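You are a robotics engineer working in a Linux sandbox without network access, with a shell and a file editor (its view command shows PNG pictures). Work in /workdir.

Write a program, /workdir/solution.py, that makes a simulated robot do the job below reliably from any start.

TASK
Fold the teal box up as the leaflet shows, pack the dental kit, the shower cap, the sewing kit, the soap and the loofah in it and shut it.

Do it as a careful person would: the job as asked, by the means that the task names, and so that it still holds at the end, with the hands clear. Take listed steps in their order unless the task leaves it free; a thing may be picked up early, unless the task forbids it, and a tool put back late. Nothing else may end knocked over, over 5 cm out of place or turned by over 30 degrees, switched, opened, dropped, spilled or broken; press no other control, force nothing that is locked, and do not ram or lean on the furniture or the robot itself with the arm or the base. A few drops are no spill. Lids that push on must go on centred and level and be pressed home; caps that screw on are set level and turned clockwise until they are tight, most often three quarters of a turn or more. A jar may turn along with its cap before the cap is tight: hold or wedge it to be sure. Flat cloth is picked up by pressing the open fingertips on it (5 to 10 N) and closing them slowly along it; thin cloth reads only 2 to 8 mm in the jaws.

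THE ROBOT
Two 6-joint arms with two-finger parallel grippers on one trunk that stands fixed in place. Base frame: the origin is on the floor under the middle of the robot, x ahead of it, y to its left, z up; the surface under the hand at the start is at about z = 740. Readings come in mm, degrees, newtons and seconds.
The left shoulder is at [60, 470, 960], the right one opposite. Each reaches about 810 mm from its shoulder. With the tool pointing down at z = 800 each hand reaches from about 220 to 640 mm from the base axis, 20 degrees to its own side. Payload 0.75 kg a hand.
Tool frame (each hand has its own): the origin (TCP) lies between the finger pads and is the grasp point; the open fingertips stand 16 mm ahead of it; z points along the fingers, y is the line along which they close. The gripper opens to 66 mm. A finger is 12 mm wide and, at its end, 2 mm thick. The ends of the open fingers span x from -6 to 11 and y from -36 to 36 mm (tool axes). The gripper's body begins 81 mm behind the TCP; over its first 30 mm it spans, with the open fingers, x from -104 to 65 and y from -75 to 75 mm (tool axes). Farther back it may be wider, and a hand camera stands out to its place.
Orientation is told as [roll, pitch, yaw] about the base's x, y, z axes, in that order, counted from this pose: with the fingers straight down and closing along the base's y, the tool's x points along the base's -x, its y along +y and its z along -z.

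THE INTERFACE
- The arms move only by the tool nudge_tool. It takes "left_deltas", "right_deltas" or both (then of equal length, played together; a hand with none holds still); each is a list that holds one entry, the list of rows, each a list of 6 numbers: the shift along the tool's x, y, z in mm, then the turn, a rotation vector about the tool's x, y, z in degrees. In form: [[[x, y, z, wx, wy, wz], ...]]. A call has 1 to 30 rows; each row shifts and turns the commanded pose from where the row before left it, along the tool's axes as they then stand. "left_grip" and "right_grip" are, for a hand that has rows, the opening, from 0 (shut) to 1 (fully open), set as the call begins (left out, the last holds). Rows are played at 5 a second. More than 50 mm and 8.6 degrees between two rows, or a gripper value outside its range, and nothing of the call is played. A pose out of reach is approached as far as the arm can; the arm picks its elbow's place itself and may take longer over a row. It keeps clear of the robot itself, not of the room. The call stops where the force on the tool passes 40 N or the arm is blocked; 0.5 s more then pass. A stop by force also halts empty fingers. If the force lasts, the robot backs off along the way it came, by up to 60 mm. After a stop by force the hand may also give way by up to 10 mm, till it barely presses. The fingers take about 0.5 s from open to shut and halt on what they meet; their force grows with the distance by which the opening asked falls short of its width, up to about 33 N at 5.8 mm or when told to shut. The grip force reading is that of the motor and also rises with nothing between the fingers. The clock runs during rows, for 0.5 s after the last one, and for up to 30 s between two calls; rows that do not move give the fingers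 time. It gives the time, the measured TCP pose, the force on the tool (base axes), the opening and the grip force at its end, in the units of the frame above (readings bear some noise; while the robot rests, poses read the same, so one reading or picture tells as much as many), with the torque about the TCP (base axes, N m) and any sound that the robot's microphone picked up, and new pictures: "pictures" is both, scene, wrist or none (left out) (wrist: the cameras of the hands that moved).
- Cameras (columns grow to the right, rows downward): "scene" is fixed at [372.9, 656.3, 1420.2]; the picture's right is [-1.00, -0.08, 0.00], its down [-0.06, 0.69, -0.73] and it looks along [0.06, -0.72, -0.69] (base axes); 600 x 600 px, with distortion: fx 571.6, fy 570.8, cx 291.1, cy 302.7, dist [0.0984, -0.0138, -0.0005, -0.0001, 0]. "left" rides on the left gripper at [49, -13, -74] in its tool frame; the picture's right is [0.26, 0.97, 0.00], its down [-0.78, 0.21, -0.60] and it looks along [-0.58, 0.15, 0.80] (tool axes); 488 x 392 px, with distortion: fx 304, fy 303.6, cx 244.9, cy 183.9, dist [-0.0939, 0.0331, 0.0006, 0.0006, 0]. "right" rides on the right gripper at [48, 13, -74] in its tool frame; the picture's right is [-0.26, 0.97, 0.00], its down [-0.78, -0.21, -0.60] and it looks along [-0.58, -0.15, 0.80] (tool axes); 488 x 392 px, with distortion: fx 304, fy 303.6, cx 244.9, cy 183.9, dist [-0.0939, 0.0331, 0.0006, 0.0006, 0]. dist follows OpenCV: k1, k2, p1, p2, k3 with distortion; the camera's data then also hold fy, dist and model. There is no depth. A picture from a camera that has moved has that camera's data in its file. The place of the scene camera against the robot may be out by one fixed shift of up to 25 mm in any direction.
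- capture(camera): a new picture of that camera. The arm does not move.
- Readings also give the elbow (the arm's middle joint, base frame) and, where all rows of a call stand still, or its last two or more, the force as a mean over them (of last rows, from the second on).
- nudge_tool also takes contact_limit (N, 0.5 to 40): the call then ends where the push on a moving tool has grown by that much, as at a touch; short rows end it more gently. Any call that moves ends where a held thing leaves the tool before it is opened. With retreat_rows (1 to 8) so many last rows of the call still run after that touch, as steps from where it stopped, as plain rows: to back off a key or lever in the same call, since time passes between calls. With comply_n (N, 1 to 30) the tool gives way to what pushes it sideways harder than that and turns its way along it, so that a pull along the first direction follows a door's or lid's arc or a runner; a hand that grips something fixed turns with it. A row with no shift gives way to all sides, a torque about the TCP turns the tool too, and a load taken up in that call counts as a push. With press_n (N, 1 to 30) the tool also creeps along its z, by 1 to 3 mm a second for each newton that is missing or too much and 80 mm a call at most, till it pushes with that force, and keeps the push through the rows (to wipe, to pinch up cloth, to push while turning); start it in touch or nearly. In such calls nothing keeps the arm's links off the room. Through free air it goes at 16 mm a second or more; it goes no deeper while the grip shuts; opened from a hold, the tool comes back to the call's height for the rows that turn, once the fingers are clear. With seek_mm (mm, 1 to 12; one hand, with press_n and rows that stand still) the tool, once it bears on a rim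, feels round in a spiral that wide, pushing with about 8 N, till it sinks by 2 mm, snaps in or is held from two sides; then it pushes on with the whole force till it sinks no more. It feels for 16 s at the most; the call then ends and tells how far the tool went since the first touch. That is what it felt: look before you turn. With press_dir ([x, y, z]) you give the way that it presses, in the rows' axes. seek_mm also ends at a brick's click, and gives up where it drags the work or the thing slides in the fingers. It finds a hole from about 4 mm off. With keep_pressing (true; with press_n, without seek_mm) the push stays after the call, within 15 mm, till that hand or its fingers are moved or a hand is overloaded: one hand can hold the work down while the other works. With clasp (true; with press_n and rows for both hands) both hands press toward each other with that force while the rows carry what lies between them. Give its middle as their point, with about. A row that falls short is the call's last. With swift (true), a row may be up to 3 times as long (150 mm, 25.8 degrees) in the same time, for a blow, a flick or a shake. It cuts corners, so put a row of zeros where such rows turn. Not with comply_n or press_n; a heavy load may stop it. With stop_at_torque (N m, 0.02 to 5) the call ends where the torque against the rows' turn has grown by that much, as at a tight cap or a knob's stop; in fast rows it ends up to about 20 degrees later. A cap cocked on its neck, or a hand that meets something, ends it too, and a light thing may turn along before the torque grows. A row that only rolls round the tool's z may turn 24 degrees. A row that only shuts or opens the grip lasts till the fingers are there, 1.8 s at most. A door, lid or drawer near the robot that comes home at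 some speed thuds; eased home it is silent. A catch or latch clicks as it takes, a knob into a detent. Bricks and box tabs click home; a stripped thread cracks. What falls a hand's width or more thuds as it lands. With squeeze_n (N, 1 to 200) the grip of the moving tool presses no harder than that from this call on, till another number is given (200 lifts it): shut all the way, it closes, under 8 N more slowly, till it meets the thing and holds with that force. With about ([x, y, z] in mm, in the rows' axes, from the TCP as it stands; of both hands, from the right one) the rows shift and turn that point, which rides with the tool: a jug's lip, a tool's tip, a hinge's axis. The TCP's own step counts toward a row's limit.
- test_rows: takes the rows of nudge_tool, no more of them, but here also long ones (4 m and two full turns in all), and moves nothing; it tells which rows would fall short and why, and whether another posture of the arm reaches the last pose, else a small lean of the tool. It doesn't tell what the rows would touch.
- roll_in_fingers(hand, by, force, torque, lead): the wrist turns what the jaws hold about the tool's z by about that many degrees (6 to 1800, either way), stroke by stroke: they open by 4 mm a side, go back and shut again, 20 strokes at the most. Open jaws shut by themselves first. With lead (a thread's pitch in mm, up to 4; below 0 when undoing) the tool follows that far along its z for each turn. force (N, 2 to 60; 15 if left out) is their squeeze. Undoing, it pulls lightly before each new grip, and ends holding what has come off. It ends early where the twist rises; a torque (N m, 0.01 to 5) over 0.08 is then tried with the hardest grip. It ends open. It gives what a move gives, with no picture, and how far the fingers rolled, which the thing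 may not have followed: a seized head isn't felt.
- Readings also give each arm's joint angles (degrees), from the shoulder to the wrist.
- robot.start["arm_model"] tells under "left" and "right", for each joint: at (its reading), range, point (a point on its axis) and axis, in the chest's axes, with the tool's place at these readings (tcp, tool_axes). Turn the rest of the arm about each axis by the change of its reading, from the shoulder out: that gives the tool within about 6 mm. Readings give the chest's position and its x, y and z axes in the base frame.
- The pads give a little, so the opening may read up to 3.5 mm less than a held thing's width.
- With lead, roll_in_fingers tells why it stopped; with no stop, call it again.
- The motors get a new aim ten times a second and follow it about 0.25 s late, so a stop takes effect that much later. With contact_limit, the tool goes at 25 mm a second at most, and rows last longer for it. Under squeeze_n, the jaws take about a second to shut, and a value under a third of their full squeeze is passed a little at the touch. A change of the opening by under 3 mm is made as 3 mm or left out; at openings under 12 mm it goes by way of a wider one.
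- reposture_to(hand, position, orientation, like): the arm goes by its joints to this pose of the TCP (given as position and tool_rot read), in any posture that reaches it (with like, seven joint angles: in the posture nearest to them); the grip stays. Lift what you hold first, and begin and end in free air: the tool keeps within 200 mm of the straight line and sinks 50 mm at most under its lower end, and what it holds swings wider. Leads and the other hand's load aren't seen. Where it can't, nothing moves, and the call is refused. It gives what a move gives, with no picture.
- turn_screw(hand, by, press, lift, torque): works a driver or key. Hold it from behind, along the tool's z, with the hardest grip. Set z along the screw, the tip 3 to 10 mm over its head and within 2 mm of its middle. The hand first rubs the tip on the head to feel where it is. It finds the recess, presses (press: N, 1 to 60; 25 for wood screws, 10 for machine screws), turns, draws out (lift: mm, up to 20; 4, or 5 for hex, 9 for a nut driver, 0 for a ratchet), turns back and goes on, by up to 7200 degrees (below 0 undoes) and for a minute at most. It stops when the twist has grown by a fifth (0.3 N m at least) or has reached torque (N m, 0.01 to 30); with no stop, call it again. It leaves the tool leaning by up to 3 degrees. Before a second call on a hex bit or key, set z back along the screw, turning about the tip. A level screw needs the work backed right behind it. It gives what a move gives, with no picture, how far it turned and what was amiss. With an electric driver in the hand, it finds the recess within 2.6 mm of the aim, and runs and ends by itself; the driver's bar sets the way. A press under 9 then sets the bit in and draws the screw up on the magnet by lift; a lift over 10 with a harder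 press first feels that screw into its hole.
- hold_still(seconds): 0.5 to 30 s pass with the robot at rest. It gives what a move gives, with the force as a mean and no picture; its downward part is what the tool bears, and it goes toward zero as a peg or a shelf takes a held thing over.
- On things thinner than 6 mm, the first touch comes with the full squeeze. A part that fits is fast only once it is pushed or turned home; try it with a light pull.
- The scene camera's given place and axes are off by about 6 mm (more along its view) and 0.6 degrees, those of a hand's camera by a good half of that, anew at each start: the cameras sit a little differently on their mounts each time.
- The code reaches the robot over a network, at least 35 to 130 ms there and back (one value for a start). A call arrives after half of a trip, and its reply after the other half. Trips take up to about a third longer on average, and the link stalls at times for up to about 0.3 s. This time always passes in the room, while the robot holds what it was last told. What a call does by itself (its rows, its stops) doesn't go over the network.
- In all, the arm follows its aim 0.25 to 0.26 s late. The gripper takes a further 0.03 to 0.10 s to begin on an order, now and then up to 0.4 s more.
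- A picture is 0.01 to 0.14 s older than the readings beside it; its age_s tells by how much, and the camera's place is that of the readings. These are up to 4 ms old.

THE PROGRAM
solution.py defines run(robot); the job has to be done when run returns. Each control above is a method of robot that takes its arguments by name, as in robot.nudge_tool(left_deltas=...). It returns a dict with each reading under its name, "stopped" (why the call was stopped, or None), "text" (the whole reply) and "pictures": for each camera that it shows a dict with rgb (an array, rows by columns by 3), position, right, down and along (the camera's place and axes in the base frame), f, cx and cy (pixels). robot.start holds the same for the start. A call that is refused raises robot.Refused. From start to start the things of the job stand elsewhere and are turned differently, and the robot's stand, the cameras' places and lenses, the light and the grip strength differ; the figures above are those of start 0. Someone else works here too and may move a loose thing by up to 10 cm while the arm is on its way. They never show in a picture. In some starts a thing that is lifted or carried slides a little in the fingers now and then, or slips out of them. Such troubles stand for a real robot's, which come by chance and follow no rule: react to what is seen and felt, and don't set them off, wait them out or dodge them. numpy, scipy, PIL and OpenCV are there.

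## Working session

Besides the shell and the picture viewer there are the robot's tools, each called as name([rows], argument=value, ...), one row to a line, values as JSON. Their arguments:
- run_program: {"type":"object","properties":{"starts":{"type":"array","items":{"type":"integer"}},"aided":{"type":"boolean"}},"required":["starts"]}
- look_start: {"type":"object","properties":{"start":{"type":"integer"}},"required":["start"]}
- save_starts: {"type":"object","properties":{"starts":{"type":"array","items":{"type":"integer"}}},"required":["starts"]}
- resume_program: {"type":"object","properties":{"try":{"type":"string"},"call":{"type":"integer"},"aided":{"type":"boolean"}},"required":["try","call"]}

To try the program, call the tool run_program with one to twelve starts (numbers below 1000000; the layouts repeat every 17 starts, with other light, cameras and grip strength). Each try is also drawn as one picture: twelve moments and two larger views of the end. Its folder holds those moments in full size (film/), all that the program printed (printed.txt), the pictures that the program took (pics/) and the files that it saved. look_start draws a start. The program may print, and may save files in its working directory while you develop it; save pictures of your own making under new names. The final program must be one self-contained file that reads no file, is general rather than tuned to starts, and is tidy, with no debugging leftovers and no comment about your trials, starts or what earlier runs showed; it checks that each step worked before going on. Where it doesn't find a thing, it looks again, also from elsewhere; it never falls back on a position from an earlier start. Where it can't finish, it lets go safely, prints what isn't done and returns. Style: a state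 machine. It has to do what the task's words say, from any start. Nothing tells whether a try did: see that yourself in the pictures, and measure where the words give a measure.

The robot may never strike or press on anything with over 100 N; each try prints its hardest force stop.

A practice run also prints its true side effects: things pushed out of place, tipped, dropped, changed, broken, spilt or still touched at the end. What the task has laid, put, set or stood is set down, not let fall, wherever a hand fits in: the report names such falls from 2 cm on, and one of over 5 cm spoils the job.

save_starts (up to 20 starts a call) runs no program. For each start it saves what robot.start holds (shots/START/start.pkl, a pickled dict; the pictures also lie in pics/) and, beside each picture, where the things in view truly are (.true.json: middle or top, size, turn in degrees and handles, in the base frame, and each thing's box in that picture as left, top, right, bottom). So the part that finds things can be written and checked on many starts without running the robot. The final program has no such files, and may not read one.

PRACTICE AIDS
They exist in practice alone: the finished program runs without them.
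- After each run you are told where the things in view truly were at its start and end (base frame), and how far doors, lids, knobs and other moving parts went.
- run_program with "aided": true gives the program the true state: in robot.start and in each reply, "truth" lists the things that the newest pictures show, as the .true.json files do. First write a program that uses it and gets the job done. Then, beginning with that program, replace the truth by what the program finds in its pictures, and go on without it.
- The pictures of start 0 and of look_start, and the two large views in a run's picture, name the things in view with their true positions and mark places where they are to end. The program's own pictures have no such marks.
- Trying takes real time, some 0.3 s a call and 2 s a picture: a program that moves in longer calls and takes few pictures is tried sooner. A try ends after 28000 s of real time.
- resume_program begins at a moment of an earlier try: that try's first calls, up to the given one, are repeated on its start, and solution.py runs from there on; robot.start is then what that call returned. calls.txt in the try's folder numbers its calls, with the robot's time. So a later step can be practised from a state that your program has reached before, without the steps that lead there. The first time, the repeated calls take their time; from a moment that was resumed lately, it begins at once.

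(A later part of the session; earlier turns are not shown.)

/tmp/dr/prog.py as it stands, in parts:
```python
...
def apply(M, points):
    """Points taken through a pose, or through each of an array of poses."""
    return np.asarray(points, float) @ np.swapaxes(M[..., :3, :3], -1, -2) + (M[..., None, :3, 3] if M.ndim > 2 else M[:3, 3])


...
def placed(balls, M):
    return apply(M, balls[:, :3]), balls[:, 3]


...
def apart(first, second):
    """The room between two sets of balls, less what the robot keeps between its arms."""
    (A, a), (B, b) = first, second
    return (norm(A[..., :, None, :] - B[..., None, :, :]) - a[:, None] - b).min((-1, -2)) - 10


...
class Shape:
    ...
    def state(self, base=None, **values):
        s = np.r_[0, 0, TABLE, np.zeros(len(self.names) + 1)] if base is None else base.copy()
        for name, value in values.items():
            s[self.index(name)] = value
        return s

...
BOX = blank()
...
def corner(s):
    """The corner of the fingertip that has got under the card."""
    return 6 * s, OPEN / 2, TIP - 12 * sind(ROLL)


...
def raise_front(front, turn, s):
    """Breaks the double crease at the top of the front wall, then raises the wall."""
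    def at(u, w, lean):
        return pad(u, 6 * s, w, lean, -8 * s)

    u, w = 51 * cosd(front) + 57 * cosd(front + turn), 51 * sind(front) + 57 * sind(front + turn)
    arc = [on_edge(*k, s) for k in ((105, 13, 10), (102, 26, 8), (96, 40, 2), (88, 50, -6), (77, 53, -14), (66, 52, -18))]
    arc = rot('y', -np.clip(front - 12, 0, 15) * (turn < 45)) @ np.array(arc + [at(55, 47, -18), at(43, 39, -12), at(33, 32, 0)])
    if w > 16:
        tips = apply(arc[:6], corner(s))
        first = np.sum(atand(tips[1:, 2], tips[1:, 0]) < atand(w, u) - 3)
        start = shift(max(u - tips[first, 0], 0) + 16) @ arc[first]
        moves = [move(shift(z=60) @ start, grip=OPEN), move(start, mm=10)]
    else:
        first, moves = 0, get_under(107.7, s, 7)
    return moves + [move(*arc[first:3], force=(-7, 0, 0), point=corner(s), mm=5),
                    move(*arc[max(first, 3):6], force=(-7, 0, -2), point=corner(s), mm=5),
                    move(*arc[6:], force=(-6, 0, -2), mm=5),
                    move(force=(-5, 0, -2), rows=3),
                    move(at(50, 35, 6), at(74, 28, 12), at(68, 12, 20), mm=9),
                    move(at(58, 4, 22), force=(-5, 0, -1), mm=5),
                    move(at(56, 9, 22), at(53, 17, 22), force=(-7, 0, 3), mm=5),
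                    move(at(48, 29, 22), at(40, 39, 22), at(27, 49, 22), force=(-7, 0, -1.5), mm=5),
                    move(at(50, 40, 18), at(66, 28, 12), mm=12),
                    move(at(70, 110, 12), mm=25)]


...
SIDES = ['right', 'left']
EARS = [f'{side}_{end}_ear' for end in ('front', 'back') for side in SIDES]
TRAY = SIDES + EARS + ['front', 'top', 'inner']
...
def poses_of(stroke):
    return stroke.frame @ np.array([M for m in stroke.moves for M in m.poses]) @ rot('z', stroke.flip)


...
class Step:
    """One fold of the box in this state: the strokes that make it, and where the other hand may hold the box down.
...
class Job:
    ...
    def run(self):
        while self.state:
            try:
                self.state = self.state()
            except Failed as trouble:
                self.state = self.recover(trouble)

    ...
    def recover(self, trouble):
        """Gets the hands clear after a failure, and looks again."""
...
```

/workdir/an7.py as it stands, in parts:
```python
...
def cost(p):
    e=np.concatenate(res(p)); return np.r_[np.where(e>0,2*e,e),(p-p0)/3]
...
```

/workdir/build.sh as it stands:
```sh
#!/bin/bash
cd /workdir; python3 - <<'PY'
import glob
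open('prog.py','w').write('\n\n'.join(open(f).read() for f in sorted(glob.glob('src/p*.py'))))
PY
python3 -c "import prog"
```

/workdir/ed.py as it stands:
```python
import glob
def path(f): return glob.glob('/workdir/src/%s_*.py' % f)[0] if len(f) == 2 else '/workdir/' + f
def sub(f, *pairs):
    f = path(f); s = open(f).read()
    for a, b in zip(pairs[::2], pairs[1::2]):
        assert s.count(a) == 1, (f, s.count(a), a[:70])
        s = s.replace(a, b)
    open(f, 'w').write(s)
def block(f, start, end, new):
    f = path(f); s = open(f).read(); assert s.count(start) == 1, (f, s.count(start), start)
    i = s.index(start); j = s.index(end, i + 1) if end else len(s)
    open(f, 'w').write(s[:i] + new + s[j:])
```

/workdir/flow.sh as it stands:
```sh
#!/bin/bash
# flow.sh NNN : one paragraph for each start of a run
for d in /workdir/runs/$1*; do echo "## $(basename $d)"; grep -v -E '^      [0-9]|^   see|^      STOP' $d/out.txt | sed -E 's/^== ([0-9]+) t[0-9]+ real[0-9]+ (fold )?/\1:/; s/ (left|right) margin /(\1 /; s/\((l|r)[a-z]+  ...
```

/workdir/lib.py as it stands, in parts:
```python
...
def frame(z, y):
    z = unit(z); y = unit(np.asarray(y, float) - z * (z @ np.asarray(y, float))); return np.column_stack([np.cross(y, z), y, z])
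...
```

resume_program(try="085_start63", call=270, aided=true)

```text
start 63: the program ran to its end; ended at 543 s after 70 calls; force stops 1, the hardest at 43 N; side effects: sundries board was pushed out of place; picture: runs/086_start63/film.png
truly, at the start (base frame, mm): teal box middle [296.0, 210.0, 741.0], turned 80.0 degrees; dental kit middle [514.0, -6.0, 758.0], turned 133.0 degrees; teal box inside top [294.0, 211.0, 743.0], turned 80.0 degrees; shower cap middle [607.0, 15.0, 758.0], turned 133.0 degrees; sewing kit middle [541.0, 85.0, 756.0], turned 133.0 degrees; soap middle [671.0, 75.0, 757.0], turned 133.0 degrees; loofah middle [606.0, 145.0, 759.0], turned 133.0 degrees; teal box left front ear middle [384.0, 66.0, 741.0], turned to -0.0 degrees (shut 90.0, open 0.0); teal box left side middle [274.0, 85.0, 741.0], turned to 0.0 degrees (shut 90.0, open 0.0); teal box right side middle [318.0, 336.0, 741.0], turned to 0.0 degrees (shut 90.0, open 0.0); teal box front wall middle [406.0, 191.0, 741.0], turned to -0.0 degrees (shut 90.0, open 0.0); teal box right front ear middle [429.0, 316.0, 741.0], turned to -0.0 degrees (shut 90.0, open 0.0); teal box wall top middle [435.0, 186.0, 741.0], turned to -0.0 degrees (shut 90.0, open 0.0); teal box inner wall middle [463.0, 181.0, 741.0], turned to -0.0 degrees (shut 90.0, open 0.0); teal box back wall middle [185.0, 230.0, 741.0], turned to -0.0 degrees (shut 90.0, open 0.0); teal box left back ear middle [164.0, 105.0, 741.0], turned to 0.0 degrees (shut 90.0, open 0.0)
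truly, at the end (base frame, mm): teal box middle [385.0, 203.0, 741.0], turned 167.0 degrees; dental kit middle [585.0, -123.0, 758.0], turned 135.0 degrees; teal box inside top [384.0, 201.0, 743.0], turned 167.0 degrees; shower cap middle [677.0, -99.0, 758.0], turned 135.0 degrees; sewing kit middle [609.0, -31.0, 756.0], turned 135.0 degrees; soap middle [739.0, -36.0, 757.0], turned 135.0 degrees; loofah middle [671.0, 31.0, 759.0], turned 135.0 degrees; teal box wall top middle [403.0, 284.0, 793.0], turned to 80.4 degrees (shut 90.0, open 0.0); teal box inner wall middle [403.0, 281.0, 769.0], turned to 98.7 degrees (shut 90.0, open 0.0); teal box front wall middle [404.0, 287.0, 767.0], turned to 89.5 degrees (shut 90.0, open 0.0); teal box right back ear middle [295.0, 137.0, 767.0], turned to 89.0 degrees (shut 90.0, open 0.0); teal box right side middle [286.0, 225.0, 767.0], turned to 90.3 degrees (shut 90.0, open 0.0); teal box right lid wing middle [221.0, 12.0, 742.0], turned to 0.1 degrees (shut 90.0, open 0.0); teal box left side middle [484.0, 180.0, 767.0], turned to 90.2 degrees (shut 90.0, open 0.0); teal box back wall middle [360.0, 93.0, 742.0], turned to 0.1 degrees (shut 90.0, open 0.0); teal box left back ear middle [437.0, 105.0, 767.0], turned to 89.5 degrees (shut 90.0, open 0.0)
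truly, parts that move: teal box left front ear turns from 90 (shut) to 0 (open) degrees: -0 at the start, -76.3 to 163.7 on the way, 89.6 at the end; teal box left side turns from 90 (shut) to 0 (open) degrees: 0 at the start, 0 to 160.4 on the way, 90.2 at the end; teal box right side turns from 90 (shut) to 0 (open) degrees: 0 at the start, 0 to 161.3 on the way, 90.3 at the end; teal box front wall turns from 90 (shut) to 0 (open) degrees: -0 at the start, -0 to 90.5 on the way, 89.5 at the end; teal box right front ear turns from 90 (shut) to 0 (open) degrees: -0 at the start, -78.7 to 161.5 on the way, 89.6 at the end; teal box wall top turns from 90 (shut) to 0 (open) degrees: -0 at the start, -0 to 118.9 on the way, 80.4 at the end; teal box inner wall turns from 90 (shut) to 0 (open) degrees: -0 at the start, -0 to 109.2 on the way, 98.7 at the end; teal box back wall turns from 90 (shut) to 0 (open) degrees: -0 at the start, -0.3 to 0.9 on the way, 0.1 at the end
```

```bash
cd /workdir && cat calls.sh; cut -c1-210 runs/086_start63/out.txt | sed -E 's/ (R|L|rfe|lfe|rbe|lbe)=[-0-9/]+//g' | head -42
```

```text
#!/bin/bash
# calls.sh run from to [drop-regex]: the moves between two call numbers
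awk -v a=$2 -v b=$3 '/^      [0-9]/{n=$1} n>=a && n<=b' /workdir/runs/$1/out.txt | sed -E -e 's/  */ /g' -e "s/ (${4:-zzz})=[-0-9/]+//g" | cut -c1-220
== 270 t447 real2 fold front left margin 21
      271 L[8 -174 48] e[1 1 -1] F[-6 0 -4] g66 R[23 53 37] e[3 -2 1] F[4 11 3] g0 385,206,742/168/0
      275 R[24 53 17] e[4 -2 2] F[3 10 4] g0 385,206,742/168/0
      276 R[14 56 7] e[-6 1 1] F[2 6 3] g0 385,206,742/168/0
      277 R[14 56 5] e[-6 1 -1] F[1 0 21] g0 385,206,741/168/0
      279 L[90 -13 48] e[0 0 -1] F[-1 6 1] g66 R[-142 -4 5] e[-1 -6 -1] F[-3 1 22] g0 385,206,741/168/0
      280 L[84 -12 14] e[-1 1 -2] F[1 -2 4] g66 R[-142 -4 5] e[-1 -6 -1] F[-3 2 22] g0 385,206,741/168/0
      281 L[86 -16 6] e[1 -3 2] F[0 3 2] g66 R[-142 -4 5] e[-1 -6 -1] F[-4 1 23] g0 385,206,741/168/0
      282 L[85 -16 5] e[0 -3 0] F[0 6 9] g66 R[-142 -4 5] e[-1 -6 -1] F[-1 1 22] g0 385,206,741/168/0
      283 L[80 -15 5] e[1 -2 1] F[1 4 3] g66 R[-142 -4 5] e[-1 -6 -1] F[-3 1 23] g0 385,206,741/168/0
      284 L[76 -16 5] e[0 -3 0] F[5 -3 -5] g66 R[-143 -4 5] e[-1 -6 -1] F[-9 2 22] g0 385,206,741/168/0
      285 L[76 -16 6] e[0 -2 0] F[4 4 2] g66 R[-143 -4 5] e[-1 -6 -1] F[-10 2 22] g0 385,206,741/168/0
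      286 L[76 -16 7] e[0 -2 1] F[6 4 1] g66 R[-143 -4 5] e[-1 -6 -1] F[-10 3 24] g0 384,206,741/168/0 fr=2
      287 L[74 -4 8] e[-1 -2 1] F[5 -9 -5] g66 R[-143 -4 5] e[-1 -6 -1] F[-11 2 23] g0 384,206,741/168/0 fr=3
      288 L[65 -4 41] e[-1 -2 1] F[6 -9 -3] g66 R[-143 -4 5] e[-1 -6 -1] F[-11 2 23] g0 384,206,741/168/0 fr=14 to=10 in=9
      289 L[35 -1 42] e[-4 -2 1] F[7 7 5] g66 R[-143 -4 5] e[-1 -6 -1] F[-9 2 23] g0 384,205,741/168/0 to=66 in=15
      290 L[-6 -8 34] e[-7 0 2] F[1 -7 -1] g66 R[-143 -4 5] e[-1 -6 -1] F[1 -2 22] g0 384,205,741/168/0 fr=3 to=119 in=11
      291 L[-6 -8 34] e[-7 0 2] F[1 -3 -2] g66 R[-143 -4 5] e[-1 -6 -1] F[4 -2 22] g0 384,205,741/168/0 fr=3 to=119 in=11
      292 L[40 -8 24] e[1 0 1] F[0 0 2] g66 R[-143 -4 5] e[-1 -6 -1] F[9 -2 22] g0 384,205,741/168/0 fr=2 to=62 in=3
      293 L[24 -7 18] e[-5 2 1] F[3 -2 3] g66 R[-143 -4 5] e[-1 -6 -1] F[-1 1 22] g0 384,205,741/168/0 fr=2 to=63 in=3
      294 L[20 -7 30] e[-3 2 1] F[5 -3 -7] g66 R[-143 -4 5] e[-1 -6 -1] F[-6 0 21] g0 384,205,741/168/0 fr=16 to=63 in=3
      295 L[-6 -8 62] e[-3 1 1] F[4 1 -5] g66 R[-143 -4 5] e[-1 -6 -1] F[-5 0 22] g0 384,205,741/168/0 fr=59 to=63 in=3
      296 L[36 -8 36] e[1 0 1] F[0 -1 3] g66 R[-143 -4 5] e[-1 -6 -1] F[1 0 23] g0 384,205,741/168/0 fr=26 to=63 in=3
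      297 L[40 -10 118] e[1 -2 1] F[0 -1 -4] g66 R[-143 -4 5] e[-1 -6 -1] F[1 1 25] g0 384,205,741/168/0 fr=26 to=63 in=3
      298 R[14 55 6] e[-6 0 0] F[0 -3 2] g0 384,206,742/168/0 fr=26 to=63 in=3
      299 R[15 58 64] e[-5 3 -7] F[-1 -2 -5] g0 384,205,741/168/0 fr=26 to=63 in=3
      300 L[78 -113 219] e[-1 0 1] F[0 0 -4] g66 R[144 31 156] e[5 0 0] F[1 0 3] g66 384,205,741/168/0 fr=26 to=63 in=3
   see 303 box [380.2 206.5 167.9   0. ] err [-3.8  1.5] -0.1 tilt 0 moved 2 fr=26/26 to=57/63 in=9/3
== 303 t493 real70 fold inner left margin 17
      304 L[2 -140 99] e[1 0 -1] F[-1 0 4] g66 R[-3 55 39] e[-2 0 3] F[3 11 4] g0 384,205,741/168/0 fr=26 to=63 in=3
      308 R[-1 55 19] e[-1 0 4] F[3 10 3] g0 384,205,741/168/0 fr=26 to=63 in=3
      309 R[2 54 6] e[2 -1 0] F[4 12 4] g0 384,205,742/168/0 fr=26 to=63 in=3
      310 R[1 53 5] e[1 -2 0] F[-4 -9 20] g0 384,205,741/168/0 fr=26 to=63 in=3
      312 L[55 -1 99] e[0 0 -2] F[-1 6 1] g66 R[-140 1 5] e[2 1 0] F[8 -3 19] g0 384,205,741/168/0 fr=26 to=63 in=3
      313 L[42 0 71] e[-1 1 -1] F[1 -1 4] g66 R[-140 1 5] e[2 1 0] F[9 -5 20] g0 384,205,741/168/0 fr=26 to=63 in=3
      314 L[24 -1 21] e[0 0 0] F[0 0 3] g66 R[-140 1 5] e[2 1 0] F[9 -4 20] g0 384,205,741/168/0 fr=26 to=63 in=3
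      315 L[-22 -3 67] e[-2 -2 2] F[2 5 3] g66 R[-140 1 5] e[2 1 0] F[-4 0 20] g0 384,205,741/168/0 fr=90 to=63 in=3
      316 L[-19 -3 63] e[-1 -2 1] F[3 3 4] g59 R[-140 1 5] e[2 1 0] F[-3 -1 20] g0 384,205,741/168/0 fr=90 to=63 in=3
      317 L[-17 -5 63] e[-2 -4 3] F[4 0 4] g53 R[-140 1 5] e[2 1 0] F[-4 0 20] g0 384,205,741/168/0 fr=90 to=62 in=3
      318 L[-13 -5 59] e[-1 -4 2] F[2 2 3] g45 R[-140 1 5] e[2 1 0] F[-3 0 20] g0 384,205,741/168/0 fr=90 to=62 in=3
      319 L[-11 -4 57] e[-1 -3 1] F[3 -1 2] g39 R[-140 1 5] e[2 1 0] F[-4 0 19] g0 384,205,741/168/0 fr=90 to=62 in=3
      320 L[-15 -1 51] e[-1 0 0] F[4 1 -3] g39 R[-140 1 5] e[2 1 -1] F[1 -2 21] g0 384,205,741/168/0 fr=90 to=78 in=3
```

resume_program(try="085_start63", call=304, aided=true)

```text
start 63: the program ran to its end; ended at 494 s after 0 calls; force stops 0; side effects: sundries board was pushed out of place; picture: runs/087_start63/film.png
truly, at the start (base frame, mm): teal box middle [296.0, 210.0, 741.0], turned 80.0 degrees; dental kit middle [514.0, -6.0, 758.0], turned 133.0 degrees; teal box inside top [294.0, 211.0, 743.0], turned 80.0 degrees; shower cap middle [607.0, 15.0, 758.0], turned 133.0 degrees; sewing kit middle [541.0, 85.0, 756.0], turned 133.0 degrees; soap middle [671.0, 75.0, 757.0], turned 133.0 degrees; loofah middle [606.0, 145.0, 759.0], turned 133.0 degrees; teal box left front ear middle [384.0, 66.0, 741.0], turned to -0.0 degrees (shut 90.0, open 0.0); teal box left side middle [274.0, 85.0, 741.0], turned to 0.0 degrees (shut 90.0, open 0.0); teal box right side middle [318.0, 336.0, 741.0], turned to 0.0 degrees (shut 90.0, open 0.0); teal box front wall middle [406.0, 191.0, 741.0], turned to -0.0 degrees (shut 90.0, open 0.0); teal box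 right front ear middle [429.0, 316.0, 741.0], turned to -0.0 degrees (shut 90.0, open 0.0); teal box wall top middle [435.0, 186.0, 741.0], turned to -0.0 degrees (shut 90.0, open 0.0); teal box inner wall middle [463.0, 181.0, 741.0], turned to -0.0 degrees (shut 90.0, open 0.0); teal box back wall middle [185.0, 230.0, 741.0], turned to -0.0 degrees (shut 90.0, open 0.0); teal box left back ear middle [164.0, 105.0, 741.0], turned to 0.0 degrees (shut 90.0, open 0.0)
truly, at the end (base frame, mm): teal box middle [385.0, 206.0, 742.0], turned 168.0 degrees; dental kit middle [585.0, -123.0, 758.0], turned 135.0 degrees; teal box inside top [384.0, 204.0, 743.0], turned 168.0 degrees; shower cap middle [677.0, -99.0, 758.0], turned 135.0 degrees; sewing kit middle [609.0, -31.0, 756.0], turned 135.0 degrees; soap middle [739.0, -36.0, 757.0], turned 135.0 degrees; loofah middle [671.0, 31.0, 759.0], turned 135.0 degrees; teal box right side middle [286.0, 228.0, 767.0], turned to 90.4 degrees (shut 90.0, open 0.0); teal box right back ear middle [296.0, 140.0, 767.0], turned to 89.1 degrees (shut 90.0, open 0.0); teal box right front ear middle [332.0, 303.0, 767.0], turned to 89.8 degrees (shut 90.0, open 0.0); teal box inner wall middle [418.0, 357.0, 788.0], turned to 1.3 degrees (shut 90.0, open 0.0); teal box wall top middle [413.0, 336.0, 769.0], turned to 10.6 degrees (shut 90.0, open 0.0); teal box back wall middle [361.0, 96.0, 741.0], turned to -0.0 degrees (shut 90.0, open 0.0); teal box front wall middle [408.0, 312.0, 754.0], turned to 30.0 degrees (shut 90.0, open 0.0); teal box right lid wing middle [223.0, 14.0, 742.0], turned to 0.1 degrees (shut 90.0, open 0.0); teal box left front ear middle [474.0, 272.0, 768.0], turned to 90.5 degrees (shut 90.0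, open 0.0)
truly, parts that move: teal box left front ear turns from 90 (shut) to 0 (open) degrees: -0 at the start, -0 to 90.5 on the way, 90.5 at the end; teal box left side turns from 90 (shut) to 0 (open) degrees: 0 at the start, 0 to 88.6 on the way, 88.6 at the end; teal box right side turns from 90 (shut) to 0 (open) degrees: 0 at the start, 0 to 90.4 on the way, 90.4 at the end; teal box front wall turns from 90 (shut) to 0 (open) degrees: -0 at the start, -0 to 67.8 on the way, 30 at the end; teal box right front ear turns from 90 (shut) to 0 (open) degrees: -0 at the start, -0 to 89.8 on the way, 89.8 at the end; teal box wall top turns from 90 (shut) to 0 (open) degrees: -0 at the start, -0 to 26.3 on the way, 10.6 at the end; teal box inner wall turns from 90 (shut) to 0 (open) degrees: -0 at the start, -0 to 12.7 on the way, 1.3 at the end; teal box back wall turns from 90 (shut) to 0 (open) degrees: -0 at the start, -0 to -0 on the way, -0 at the end
```

```bash
cd /workdir && cat runs/087_start63/out.txt | tail -20; cut -c1-210 runs/086_start63/out.txt | sed -E 's/ (R|L|rfe|lfe|rbe|lbe)=[-0-9/]+//g' | tail -n +43; cat dream.txt | cut -c1-300
```

```text
Traceback (most recent call last):
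  File "/workdir/devjob.py", line 80, in run
    try: Dev(r).run()
         ~~~~~~~~~~^^
  File "/workdir/devjob.py", line 73, in run
    try: s.state = s.state()
                   ~~~~~~~^^
  File "/workdir/prog.py", line 1879, in prepare
    self.step = Step(name, self.box)
                ~~~~^^^^^^^^^^^^^^^^
  File "/workdir/prog.py", line 1210, in __init__
    self.after = BOX.state(self.before, **getattr(self, 'design_' + kind)())
                                          ~~~~~~~~~~~~~~~~~~~~~~~~~~~~~~~^^
  File "/workdir/prog.py", line 1265, in design_front
    moves = raise_front(self.angle('front'), self.angle('top') + self.angle('inner'), s)
  File "/workdir/prog.py", line 1013, in raise_front
    start = shift(max(u - tips[first, 0], 0) + 16) @ arc[first]
                  ~~~^^^^^^^^^^^^^^^^^^^^^^^
ValueError: The truth value of an array with more than one element is ambiguous. Use a.any() or a.all()
      321 L[-16 -1 38] e[0 0 0] F[3 6 7] g39 R[-139 1 5] e[2 1 0] F[-8 2 18] g0 384,205,741/168/0 fr=90 to=98 in=14
      322 L[-13 -1 29] e[0 0 -1] F[3 5 8] g32 R[-139 1 5] e[2 1 0] F[-8 2 19] g0 384,205,741/168/0 fr=90 to=99 in=35
      STOP stopped in row 2 (left hand): the held thing left the tool; the commanded pose is now the measured one
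      323 L[-13 -1 25] e[0 0 0] F[-1 -1 0] g33 R[-139 1 6] e[0 0 0] F[6 -1 -1] g0 385,206,741/168/0 fr=90 to=97 in=43
      324 R[-143 1 6] e[-2 2 0] F[11 -2 10] g0 384,204,741/167/0 fr=90 to=98 in=43
      325 L[-14 0 5] e[-1 1 0] F[0 -2 5] g32 R[-144 2 6] e[-2 2 0] F[-1 1 12] g0 384,204,741/167/0 fr=90 to=98 in=55
      326 L[-11 1 4] e[-3 2 -1] F[-3 -5 -6] g25 R[-144 2 6] e[-3 2 0] F[8 -3 12] g0 384,204,741/167/0 fr=89 to=94 in=66
      327 L[-8 1 5] e[-4 2 0] F[-2 -3 -7] g18 R[-144 2 6] e[-3 2 0] F[6 -1 10] g0 384,204,742/168/0 fr=89 to=77 in=92
      328 L[-3 1 5] e[-1 2 0] F[-3 -6 -6] g8 R[-145 2 6] e[-3 1 0] F[6 0 12] g0 384,203,742/167/0 fr=90 to=71 in=109
      329 L[-2 -1 7] e[0 0 3] F[5 9 6] g10 R[-145 1 6] e[-3 1 0] F[4 -2 13] g0 385,203,743/167/1 fr=90 to=80 in=100 heard: click, click
      330 L[-2 -1 7] e[0 0 3] F[5 8 6] g10 R[-145 1 6] e[-3 1 0] F[4 -1 13] g0 385,203,743/167/1 fr=90 to=80 in=100
      331 L[-3 -2 6] e[-1 -1 2] F[3 5 4] g30 R[-145 1 6] e[-3 1 0] F[5 -2 13] g0 385,203,741/167/0 fr=90 to=80 in=99
      332 L[-3 -2 82] e[-1 0 2] F[-1 0 -5] g30 R[-145 1 6] e[-3 1 0] F[5 -1 12] g0 385,203,741/167/0 fr=90 to=80 in=99
      333 R[0 57 7] e[0 1 1] F[2 3 -2] g0 385,203,741/167/0 fr=90 to=80 in=99
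      334 R[0 55 70] e[0 0 -1] F[0 -3 -4] g0 385,203,741/167/0 fr=90 to=80 in=99
      335 L[63 -62 221] e[0 0 3] F[-2 0 -4] g66 R[167 78 215] e[3 -1 -3] F[-2 -14 -1] g66 385,203,741/167/0 fr=90 to=80 in=99
   see 340 box [381.8 207.2 167.3   0. ] err [-3.2  4.2] 0.3 tilt 0 moved 3 fr=90/90 to=82/80 in=97/99
== end 340 t543 real132 ['front', 'inner', 'left', 'left_back_ear', 'left_front_ear', 'right', 'right_back_ear', 'right_front_ear']
0 drag:l0 ->[378 163 -4  0] r:L27 l> ->[394 243 170  0] l:L28 rfe:L28 lfe:L28 rbe:L28 lbe:L28 l> ->[346 195 176  0] f:L28 i:L28 t:L28 b:L28 lw:R25 f:R28 l> ->[346 211 194 36] rw:R28 l> =>[314 115 176] de:r12 sh:r12 se:r24 so:r24 lo:r36 l> ->[330 35 206  0] s:R17 | DONE sim 766 calls 410 pics 173 cpu
1 drag:l0 ->[317 67 -27  0] r:R28 l> ->[381 163 15  0] l:R17 rfe:L22 lfe:L28 rbe:L28 l> ->[365 51 -15  0] lbe:L28 f:R28 i:R28 t:R28 l> ->[381  3 -3  0] b:R28 l> ->[ 445 -125  15  36] rw:L28 lw:R21 f:L28 r> =>[381 -93  3] de:r12 sh:r0 se:r0 so:r0 lo:r0 r> ->[333  3 -15  0] s:L17 | DONE sim 784 calls 
2 r:L28 ->[274 194 43  0] board[ -2 -100] push:l30 left0 l> ->[370 162 73  0] l:R28 rfe:L23 l> ->[386 146 31  0] lfe:R28 rbe:L28 l> ->[434 114 79  0] lbe:R28 l> ->[322 98 19  0] f:R28 i:R28 t:L28 b:R28 l> ->[530  2 49 36] rw:L28 lw:R28 f:L28 l> =>[322 34 -17] board[ 2 100] push:r0 left0 de:l36~ de:l
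3 r:L28 l> ->[365 177 76  0] l:R28 l> ->[365 177 70  0] rfe:L22 ->[365 177 70  0] board[ 61 -104] push:r15 left1 l> ->[413 65 40  0] lfe:R28 rbe:L28 lbe:L28 l> ->[349 33 34  0] f:R28 i:R28 t:R28 b:R28 rw:L25 r> ->[ 557 -111  34  36] lw:R28 f:L28 l> =>[333 33 10] board[-60 103] push:r15 left1 de:r24 
4 r:L28 l:R26 lfe:R28 rbe:L28 l> ->[389 62 -28  0] rfe:R28 lbe:L28 f:R24 i:R19 t:L28 l> ->[373 -2 -10  0] b:R28 l> ->[501 -98 26 36] rw:L28 lw:R28 f:L28 l> =>[341 -34 -34] de:r12 sh:r0 se:r0 so:r0 lo:r0 s:L17 | DONE sim 719 calls 392 pics 165 cpu 202 low 17
5 r:L28 l> ->[350 197 79  0] l:R22 ->[350 197 79  0] board[ 67 -100] push:r30 left1 l> ->[398 117 157  0] rfe:L28 lfe:L28 rbe:L21 l> ->[334 37 163  0] lbe:R28 f:L24 i:L28 t:L28 l> ->[366 213 181  0] b:L28 f:R13 l> ->[542 181 121 36] rw:L28 lw:R28 l> =>[318 69 283] board[-66 99] push:r15 left10 de:r2
```

```bash
cd /workdir && python3 - <<'EOF'
from ed import *
sub('p5', 'apply(arc[:6], corner(s))', 'apply(arc[:6], [corner(s)])[:, 0]')
sub('p8', '''            except Failed as trouble:
                self.state = self.recover(trouble)''', '''            except Exception as trouble:
                self.state = self.recover(trouble)''')
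EOF
./build.sh; python3 - <<'EOF'
import sys; sys.path.insert(0,'/workdir')
from prog import *
b = BOX.state(x=380,y=100,**dict.fromkeys(SIDES+EARS,90))
for f,t,i in ((0,0,0),(5,3,3),(10,0,0),(27,10,2),(45,12,12),(0,25,25),(0,40,40),(25,25,25),(60,5,5),(3,63,3)):
    s = Step('front', BOX.state(b, front=f, top=t, inner=i)); print(f,t,i,len(s.holds), s.pair.max().round() if len(s.holds) else None)
b = BOX.state(b, **dict.fromkeys(TRAY,90), right_wing=92,left_wing=92)
for ba,l,fl in ((1,0,16),(15,0,50),(33,0,58),(47,14,58),(88,40,58),(88,80,90)):
    s = Step('shut', BOX.state(b, back=ba, lid=l, flap=fl)); print(ba,l,fl,len(s.holds), s.pair.max().round() if len(s.holds) else None)
EOF
```

```text
0 0 0 162 75.0
5 3 3 162 75.0
10 0 0 158 75.0
27 10 2 20 40.0
45 12 12 16 40.0
0 25 25 154 75.0
0 40 40 145 71.0
25 25 25 145 71.0
60 5 5 16 40.0
3 63 3 145 71.0
1 0 16 8 17.0
15 0 50 8 17.0
33 0 58 8 17.0
47 14 58 8 17.0
88 40 58 8 16.0
88 80 90 8 16.0
```

resume_program(try="085_start63", call=304, aided=true)

```text
start 63: the program ran to its end; ended at 575 s after 61 calls; force stops 0; side effects: sundries board was pushed out of place; picture: runs/088_start63/film.png
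truly, at the start (base frame, mm): teal box middle [296.0, 210.0, 741.0], turned 80.0 degrees; dental kit middle [514.0, -6.0, 758.0], turned 133.0 degrees; teal box inside top [294.0, 211.0, 743.0], turned 80.0 degrees; shower cap middle [607.0, 15.0, 758.0], turned 133.0 degrees; sewing kit middle [541.0, 85.0, 756.0], turned 133.0 degrees; soap middle [671.0, 75.0, 757.0], turned 133.0 degrees; loofah middle [606.0, 145.0, 759.0], turned 133.0 degrees; teal box left front ear middle [384.0, 66.0, 741.0], turned to -0.0 degrees (shut 90.0, open 0.0); teal box left side middle [274.0, 85.0, 741.0], turned to 0.0 degrees (shut 90.0, open 0.0); teal box right side middle [318.0, 336.0, 741.0], turned to 0.0 degrees (shut 90.0, open 0.0); teal box front wall middle [406.0, 191.0, 741.0], turned to -0.0 degrees (shut 90.0, open 0.0); teal box right front ear middle [429.0, 316.0, 741.0], turned to -0.0 degrees (shut 90.0, open 0.0); teal box wall top middle [435.0, 186.0, 741.0], turned to -0.0 degrees (shut 90.0, open 0.0); teal box inner wall middle [463.0, 181.0, 741.0], turned to -0.0 degrees (shut 90.0, open 0.0); teal box back wall middle [185.0, 230.0, 741.0], turned to -0.0 degrees (shut 90.0, open 0.0); teal box left back ear middle [164.0, 105.0, 741.0], turned to 0.0 degrees (shut 90.0, open 0.0)
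truly, at the end (base frame, mm): teal box middle [385.0, 205.0, 742.0], turned 167.0 degrees; dental kit middle [585.0, -123.0, 758.0], turned 135.0 degrees; teal box inside top [384.0, 203.0, 743.0], turned 167.0 degrees; shower cap middle [677.0, -99.0, 758.0], turned 135.0 degrees; sewing kit middle [609.0, -31.0, 756.0], turned 135.0 degrees; soap middle [739.0, -36.0, 757.0], turned 135.0 degrees; loofah middle [671.0, 31.0, 759.0], turned 135.0 degrees; teal box right side middle [286.0, 227.0, 767.0], turned to 90.3 degrees (shut 90.0, open 0.0); teal box right back ear middle [295.0, 139.0, 767.0], turned to 89.1 degrees (shut 90.0, open 0.0); teal box wall top middle [403.0, 286.0, 793.0], turned to 79.8 degrees (shut 90.0, open 0.0); teal box back wall middle [360.0, 95.0, 742.0], turned to 0.0 degrees (shut 90.0, open 0.0); teal box inner wall middle [402.0, 283.0, 769.0], turned to 99.3 degrees (shut 90.0, open 0.0); teal box front wall middle [404.0, 289.0, 767.0], turned to 89.5 degrees (shut 90.0, open 0.0); teal box right lid wing middle [222.0, 13.0, 742.0], turned to 0.1 degrees (shut 90.0, open 0.0); teal box left back ear middle [438.0, 107.0, 767.0], turned to 89.5 degrees (shut 90.0, open 0.0); teal box left side middle [484.0, 183.0, 767.0], turned to 90.1 degrees (shut 90.0, open 0.0)
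truly, parts that move: teal box left front ear turns from 90 (shut) to 0 (open) degrees: -0 at the start, -0 to 91.5 on the way, 89.6 at the end; teal box left side turns from 90 (shut) to 0 (open) degrees: 0 at the start, 0 to 90.1 on the way, 90.1 at the end; teal box right side turns from 90 (shut) to 0 (open) degrees: 0 at the start, 0 to 90.4 on the way, 90.3 at the end; teal box front wall turns from 90 (shut) to 0 (open) degrees: -0 at the start, -0 to 90.5 on the way, 89.5 at the end; teal box right front ear turns from 90 (shut) to 0 (open) degrees: -0 at the start, -0 to 90.9 on the way, 89.6 at the end; teal box wall top turns from 90 (shut) to 0 (open) degrees: -0 at the start, -0 to 112.6 on the way, 79.8 at the end; teal box inner wall turns from 90 (shut) to 0 (open) degrees: -0 at the start, -0 to 109.2 on the way, 99.3 at the end; teal box back wall turns from 90 (shut) to 0 (open) degrees: -0 at the start, -0 to 0.8 on the way, 0 at the end
```

```bash
cd /workdir && ./flow.sh 088; python3 - <<'EOF'
import sys; sys.path.insert(0,'/workdir')
import prog, good084, numpy as np
for m in (good084, prog):
    b = m.BOX.state(x=380,y=100,**dict.fromkeys(m.TRAY,90), right_wing=92,left_wing=92, back=33, flap=58)
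    s = m.Step('shut', b); print(len(s.holds), (s.pair>=12).sum(), (s.pair>=16).sum(), np.sort(s.pair.ravel())[::-1][:40].round())
    for i,j in zip(*np.nonzero(s.pair>=12)):
        P = m.poses_of(s.strokes[i]); full = m.apart(m.placed(m.HULL,P), m.placed(m.HULL,s.holds[j]))
        if s.strokes[i].frame[0,3] > 0: print('  ', i, j, s.spots[j], s.pair[i,j].round(), full.min().round(), full.argmin(), len(P), s.cost[i,j].round(1), np.round(s.holds[j][:3,2],2), np.round(s.holds[j][:3,0],2))
EOF
sleep 420; sed -E 's/^([0-9]+) .* ([a-z]+:[a-zA-Z0-9~]+ \|)/\1 \2/' dream.txt | cut -c1-200
```

```text
## 088_start63
304:front(l16) 331:inner(l17) == end 365 t575 real92 ['front', 'inner', 'left', 'lbe', 'lfe', 'right', 'rbe', 'rfe'] 
8 44 32 [16. 16. 16. 16. 16. 16. 16. 16. 16. 16. 16. 16. 16. 16. 16. 16. 16. 16.
 16. 16. 16. 16. 16. 16. 16. 16. 16. 16. 16. 16. 16. 16. 14. 14. 14. 14.
 14. 14. 14. 14.]
   4 2 [-15.  -78.5  54.1] 14.0 10.0 15 22 17.9 [ 0.62  0.62 -0.47] [0.33 0.33 0.88]
   4 3 [-15.  -78.5  54.1] 14.0 10.0 15 22 27.9 [ 0.62  0.62 -0.47] [-0.33 -0.33 -0.88]
   5 2 [-15.  -78.5  54.1] 16.0 9.0 15 22 17.9 [ 0.62  0.62 -0.47] [0.33 0.33 0.88]
   6 2 [-15.  -78.5  54.1] 16.0 11.0 15 22 20.3 [ 0.62  0.62 -0.47] [0.33 0.33 0.88]
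   6 3 [-15.  -78.5  54.1] 16.0 11.0 15 22 30.3 [ 0.62  0.62 -0.47] [-0.33 -0.33 -0.88]
   7 2 [-15.  -78.5  54.1] 16.0 15.0 15 22 20.3 [ 0.62  0.62 -0.47] [0.33 0.33 0.88]
   7 3 [-15.  -78.5  54.1] 12.0 3.0 15 22 30.3 [ 0.62  0.62 -0.47] [-0.33 -0.33 -0.88]
   8 2 [-15.  -78.5  54.1] 16.0 13.0 15 22 22.7 [ 0.62  0.62 -0.47] [0.33 0.33 0.88]
   8 3 [-15.  -78.5  54.1] 16.0 13.0 15 22 32.7 [ 0.62  0.62 -0.47] [-0.33 -0.33 -0.88]
   9 2 [-15.  -78.5  54.1] 16.0 16.0 16 22 22.7 [ 0.62  0.62 -0.47] [0.33 0.33 0.88]
   9 3 [-15.  -78.5  54.1] 16.0 16.0 16 22 32.7 [ 0.62  0.62 -0.47] [-0.33 -0.33 -0.88]
   14 0 [-45.  -78.5  54.1] 14.0 10.0 15 22 16.9 [ 0.62  0.62 -0.47] [0.33 0.33 0.88]
   14 1 [-45.  -78.5  54.1] 14.0 10.0 15 22 26.9 [ 0.62  0.62 -0.47] [-0.33 -0.33 -0.88]
   15 0 [-45.  -78.5  54.1] 16.0 9.0 15 22 16.9 [ 0.62  0.62 -0.47] [0.33 0.33 0.88]
   16 0 [-45.  -78.5  54.1] 16.0 11.0 15 22 19.3 [ 0.62  0.62 -0.47] [0.33 0.33 0.88]
   16 1 [-45.  -78.5  54.1] 16.0 11.0 15 22 29.3 [ 0.62  0.62 -0.47] [-0.33 -0.33 -0.88]
   17 0 [-45.  -78.5  54.1] 16.0 15.0 15 22 19.3 [ 0.62  0.62 -0.47] [0.33 0.33 0.88]
   17 1 [-45.  -78.5  54.1] 12.0 3.0 15 22 29.3 [ 0.62  0.62 -0.47] [-0.33 -0.33 -0.88]
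   18 0 [-45.  -78.5  54.1] 16.0 13.0 15 22 21.7 [ 0.62  0.62 -0.47] [0.33 0.33 0.88]
   18 1 [-45.  -78.5  54.1] 16.0 13.0 15 22 31.7 [ 0.62  0.62 -0.47] [-0.33 -0.33 -0.88]
   19 0 [-45.  -78.5  54.1] 16.0 16.0 16 22 21.7 [ 0.62  0.62 -0.47] [0.33 0.33 0.88]
   19 1 [-45.  -78.5  54.1] 16.0 16.0 16 22 31.7 [ 0.62  0.62 -0.47] [-0.33 -0.33 -0.88]
8 20 8 [17. 17. 17. 17. 17. 17. 17. 17. 15. 15. 15. 15. 13. 13. 13. 13. 13. 13.
 13. 13. 11. 11. 11. 11. 11. 11. 11. 11. 10. 10. 10. 10. 10. 10. 10. 10.
  9.  9.  9.  9.]
   7 2 [-15.  -78.5  54.1] 15.0 15.0 17 24 20.3 [ 0.62  0.62 -0.47] [0.33 0.33 0.88]
   8 2 [-15.  -78.5  54.1] 13.0 13.0 17 24 22.7 [ 0.62  0.62 -0.47] [0.33 0.33 0.88]
   8 3 [-15.  -78.5  54.1] 13.0 13.0 17 24 32.7 [ 0.62  0.62 -0.47] [-0.33 -0.33 -0.88]
   9 2 [-15.  -78.5  54.1] 17.0 16.0 18 24 22.7 [ 0.62  0.62 -0.47] [0.33 0.33 0.88]
   9 3 [-15.  -78.5  54.1] 17.0 16.0 18 24 32.7 [ 0.62  0.62 -0.47] [-0.33 -0.33 -0.88]
   17 0 [-45.  -78.5  54.1] 15.0 15.0 17 24 19.3 [ 0.62  0.62 -0.47] [0.33 0.33 0.88]
   18 0 [-45.  -78.5  54.1] 13.0 13.0 17 24 21.7 [ 0.62  0.62 -0.47] [0.33 0.33 0.88]
   18 1 [-45.  -78.5  54.1] 13.0 13.0 17 24 31.7 [ 0.62  0.62 -0.47] [-0.33 -0.33 -0.88]
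   19 0 [-45.  -78.5  54.1] 17.0 16.0 18 24 21.7 [ 0.62  0.62 -0.47] [0.33 0.33 0.88]
   19 1 [-45.  -78.5  54.1] 17.0 16.0 18 24 31.7 [ 0.62  0.62 -0.47] [-0.33 -0.33 -0.88]
0 s:R17 | DONE sim 766 calls 410 pics 173 cpu 233 low 19
1 s:L17 | DONE sim 784 calls 426 pics 178 cpu 271 low 9
2 s:L15 | DONE sim 810 calls 442 pics 194 cpu 222 low 15
3 s:L15 | DONE sim 811 calls 440 pics 192 cpu 214 low 10
4 s:L17 | DONE sim 719 calls 392 pics 165 cpu 202 low 17
5 s:L15 | DONE sim 854 calls 459 pics 199 cpu 257 low 13
6 s:L15 | DONE sim 826 calls 438 pics 184 cpu 206 low 15
7 s:L17 | DONE sim 718 calls 401 pics 170 cpu 200 low 18
8 s:L15 | DONE sim 833 calls 451 pics 199 cpu 241 low 17
9 s:L15 | DONE sim 896 calls 460 pics 199 cpu 235 low 11
```

```bash
cd /workdir && echo '{"troubles": 10, "folds": 5, "real": 3600}' > cfg.json
```

```text
(no output)
```

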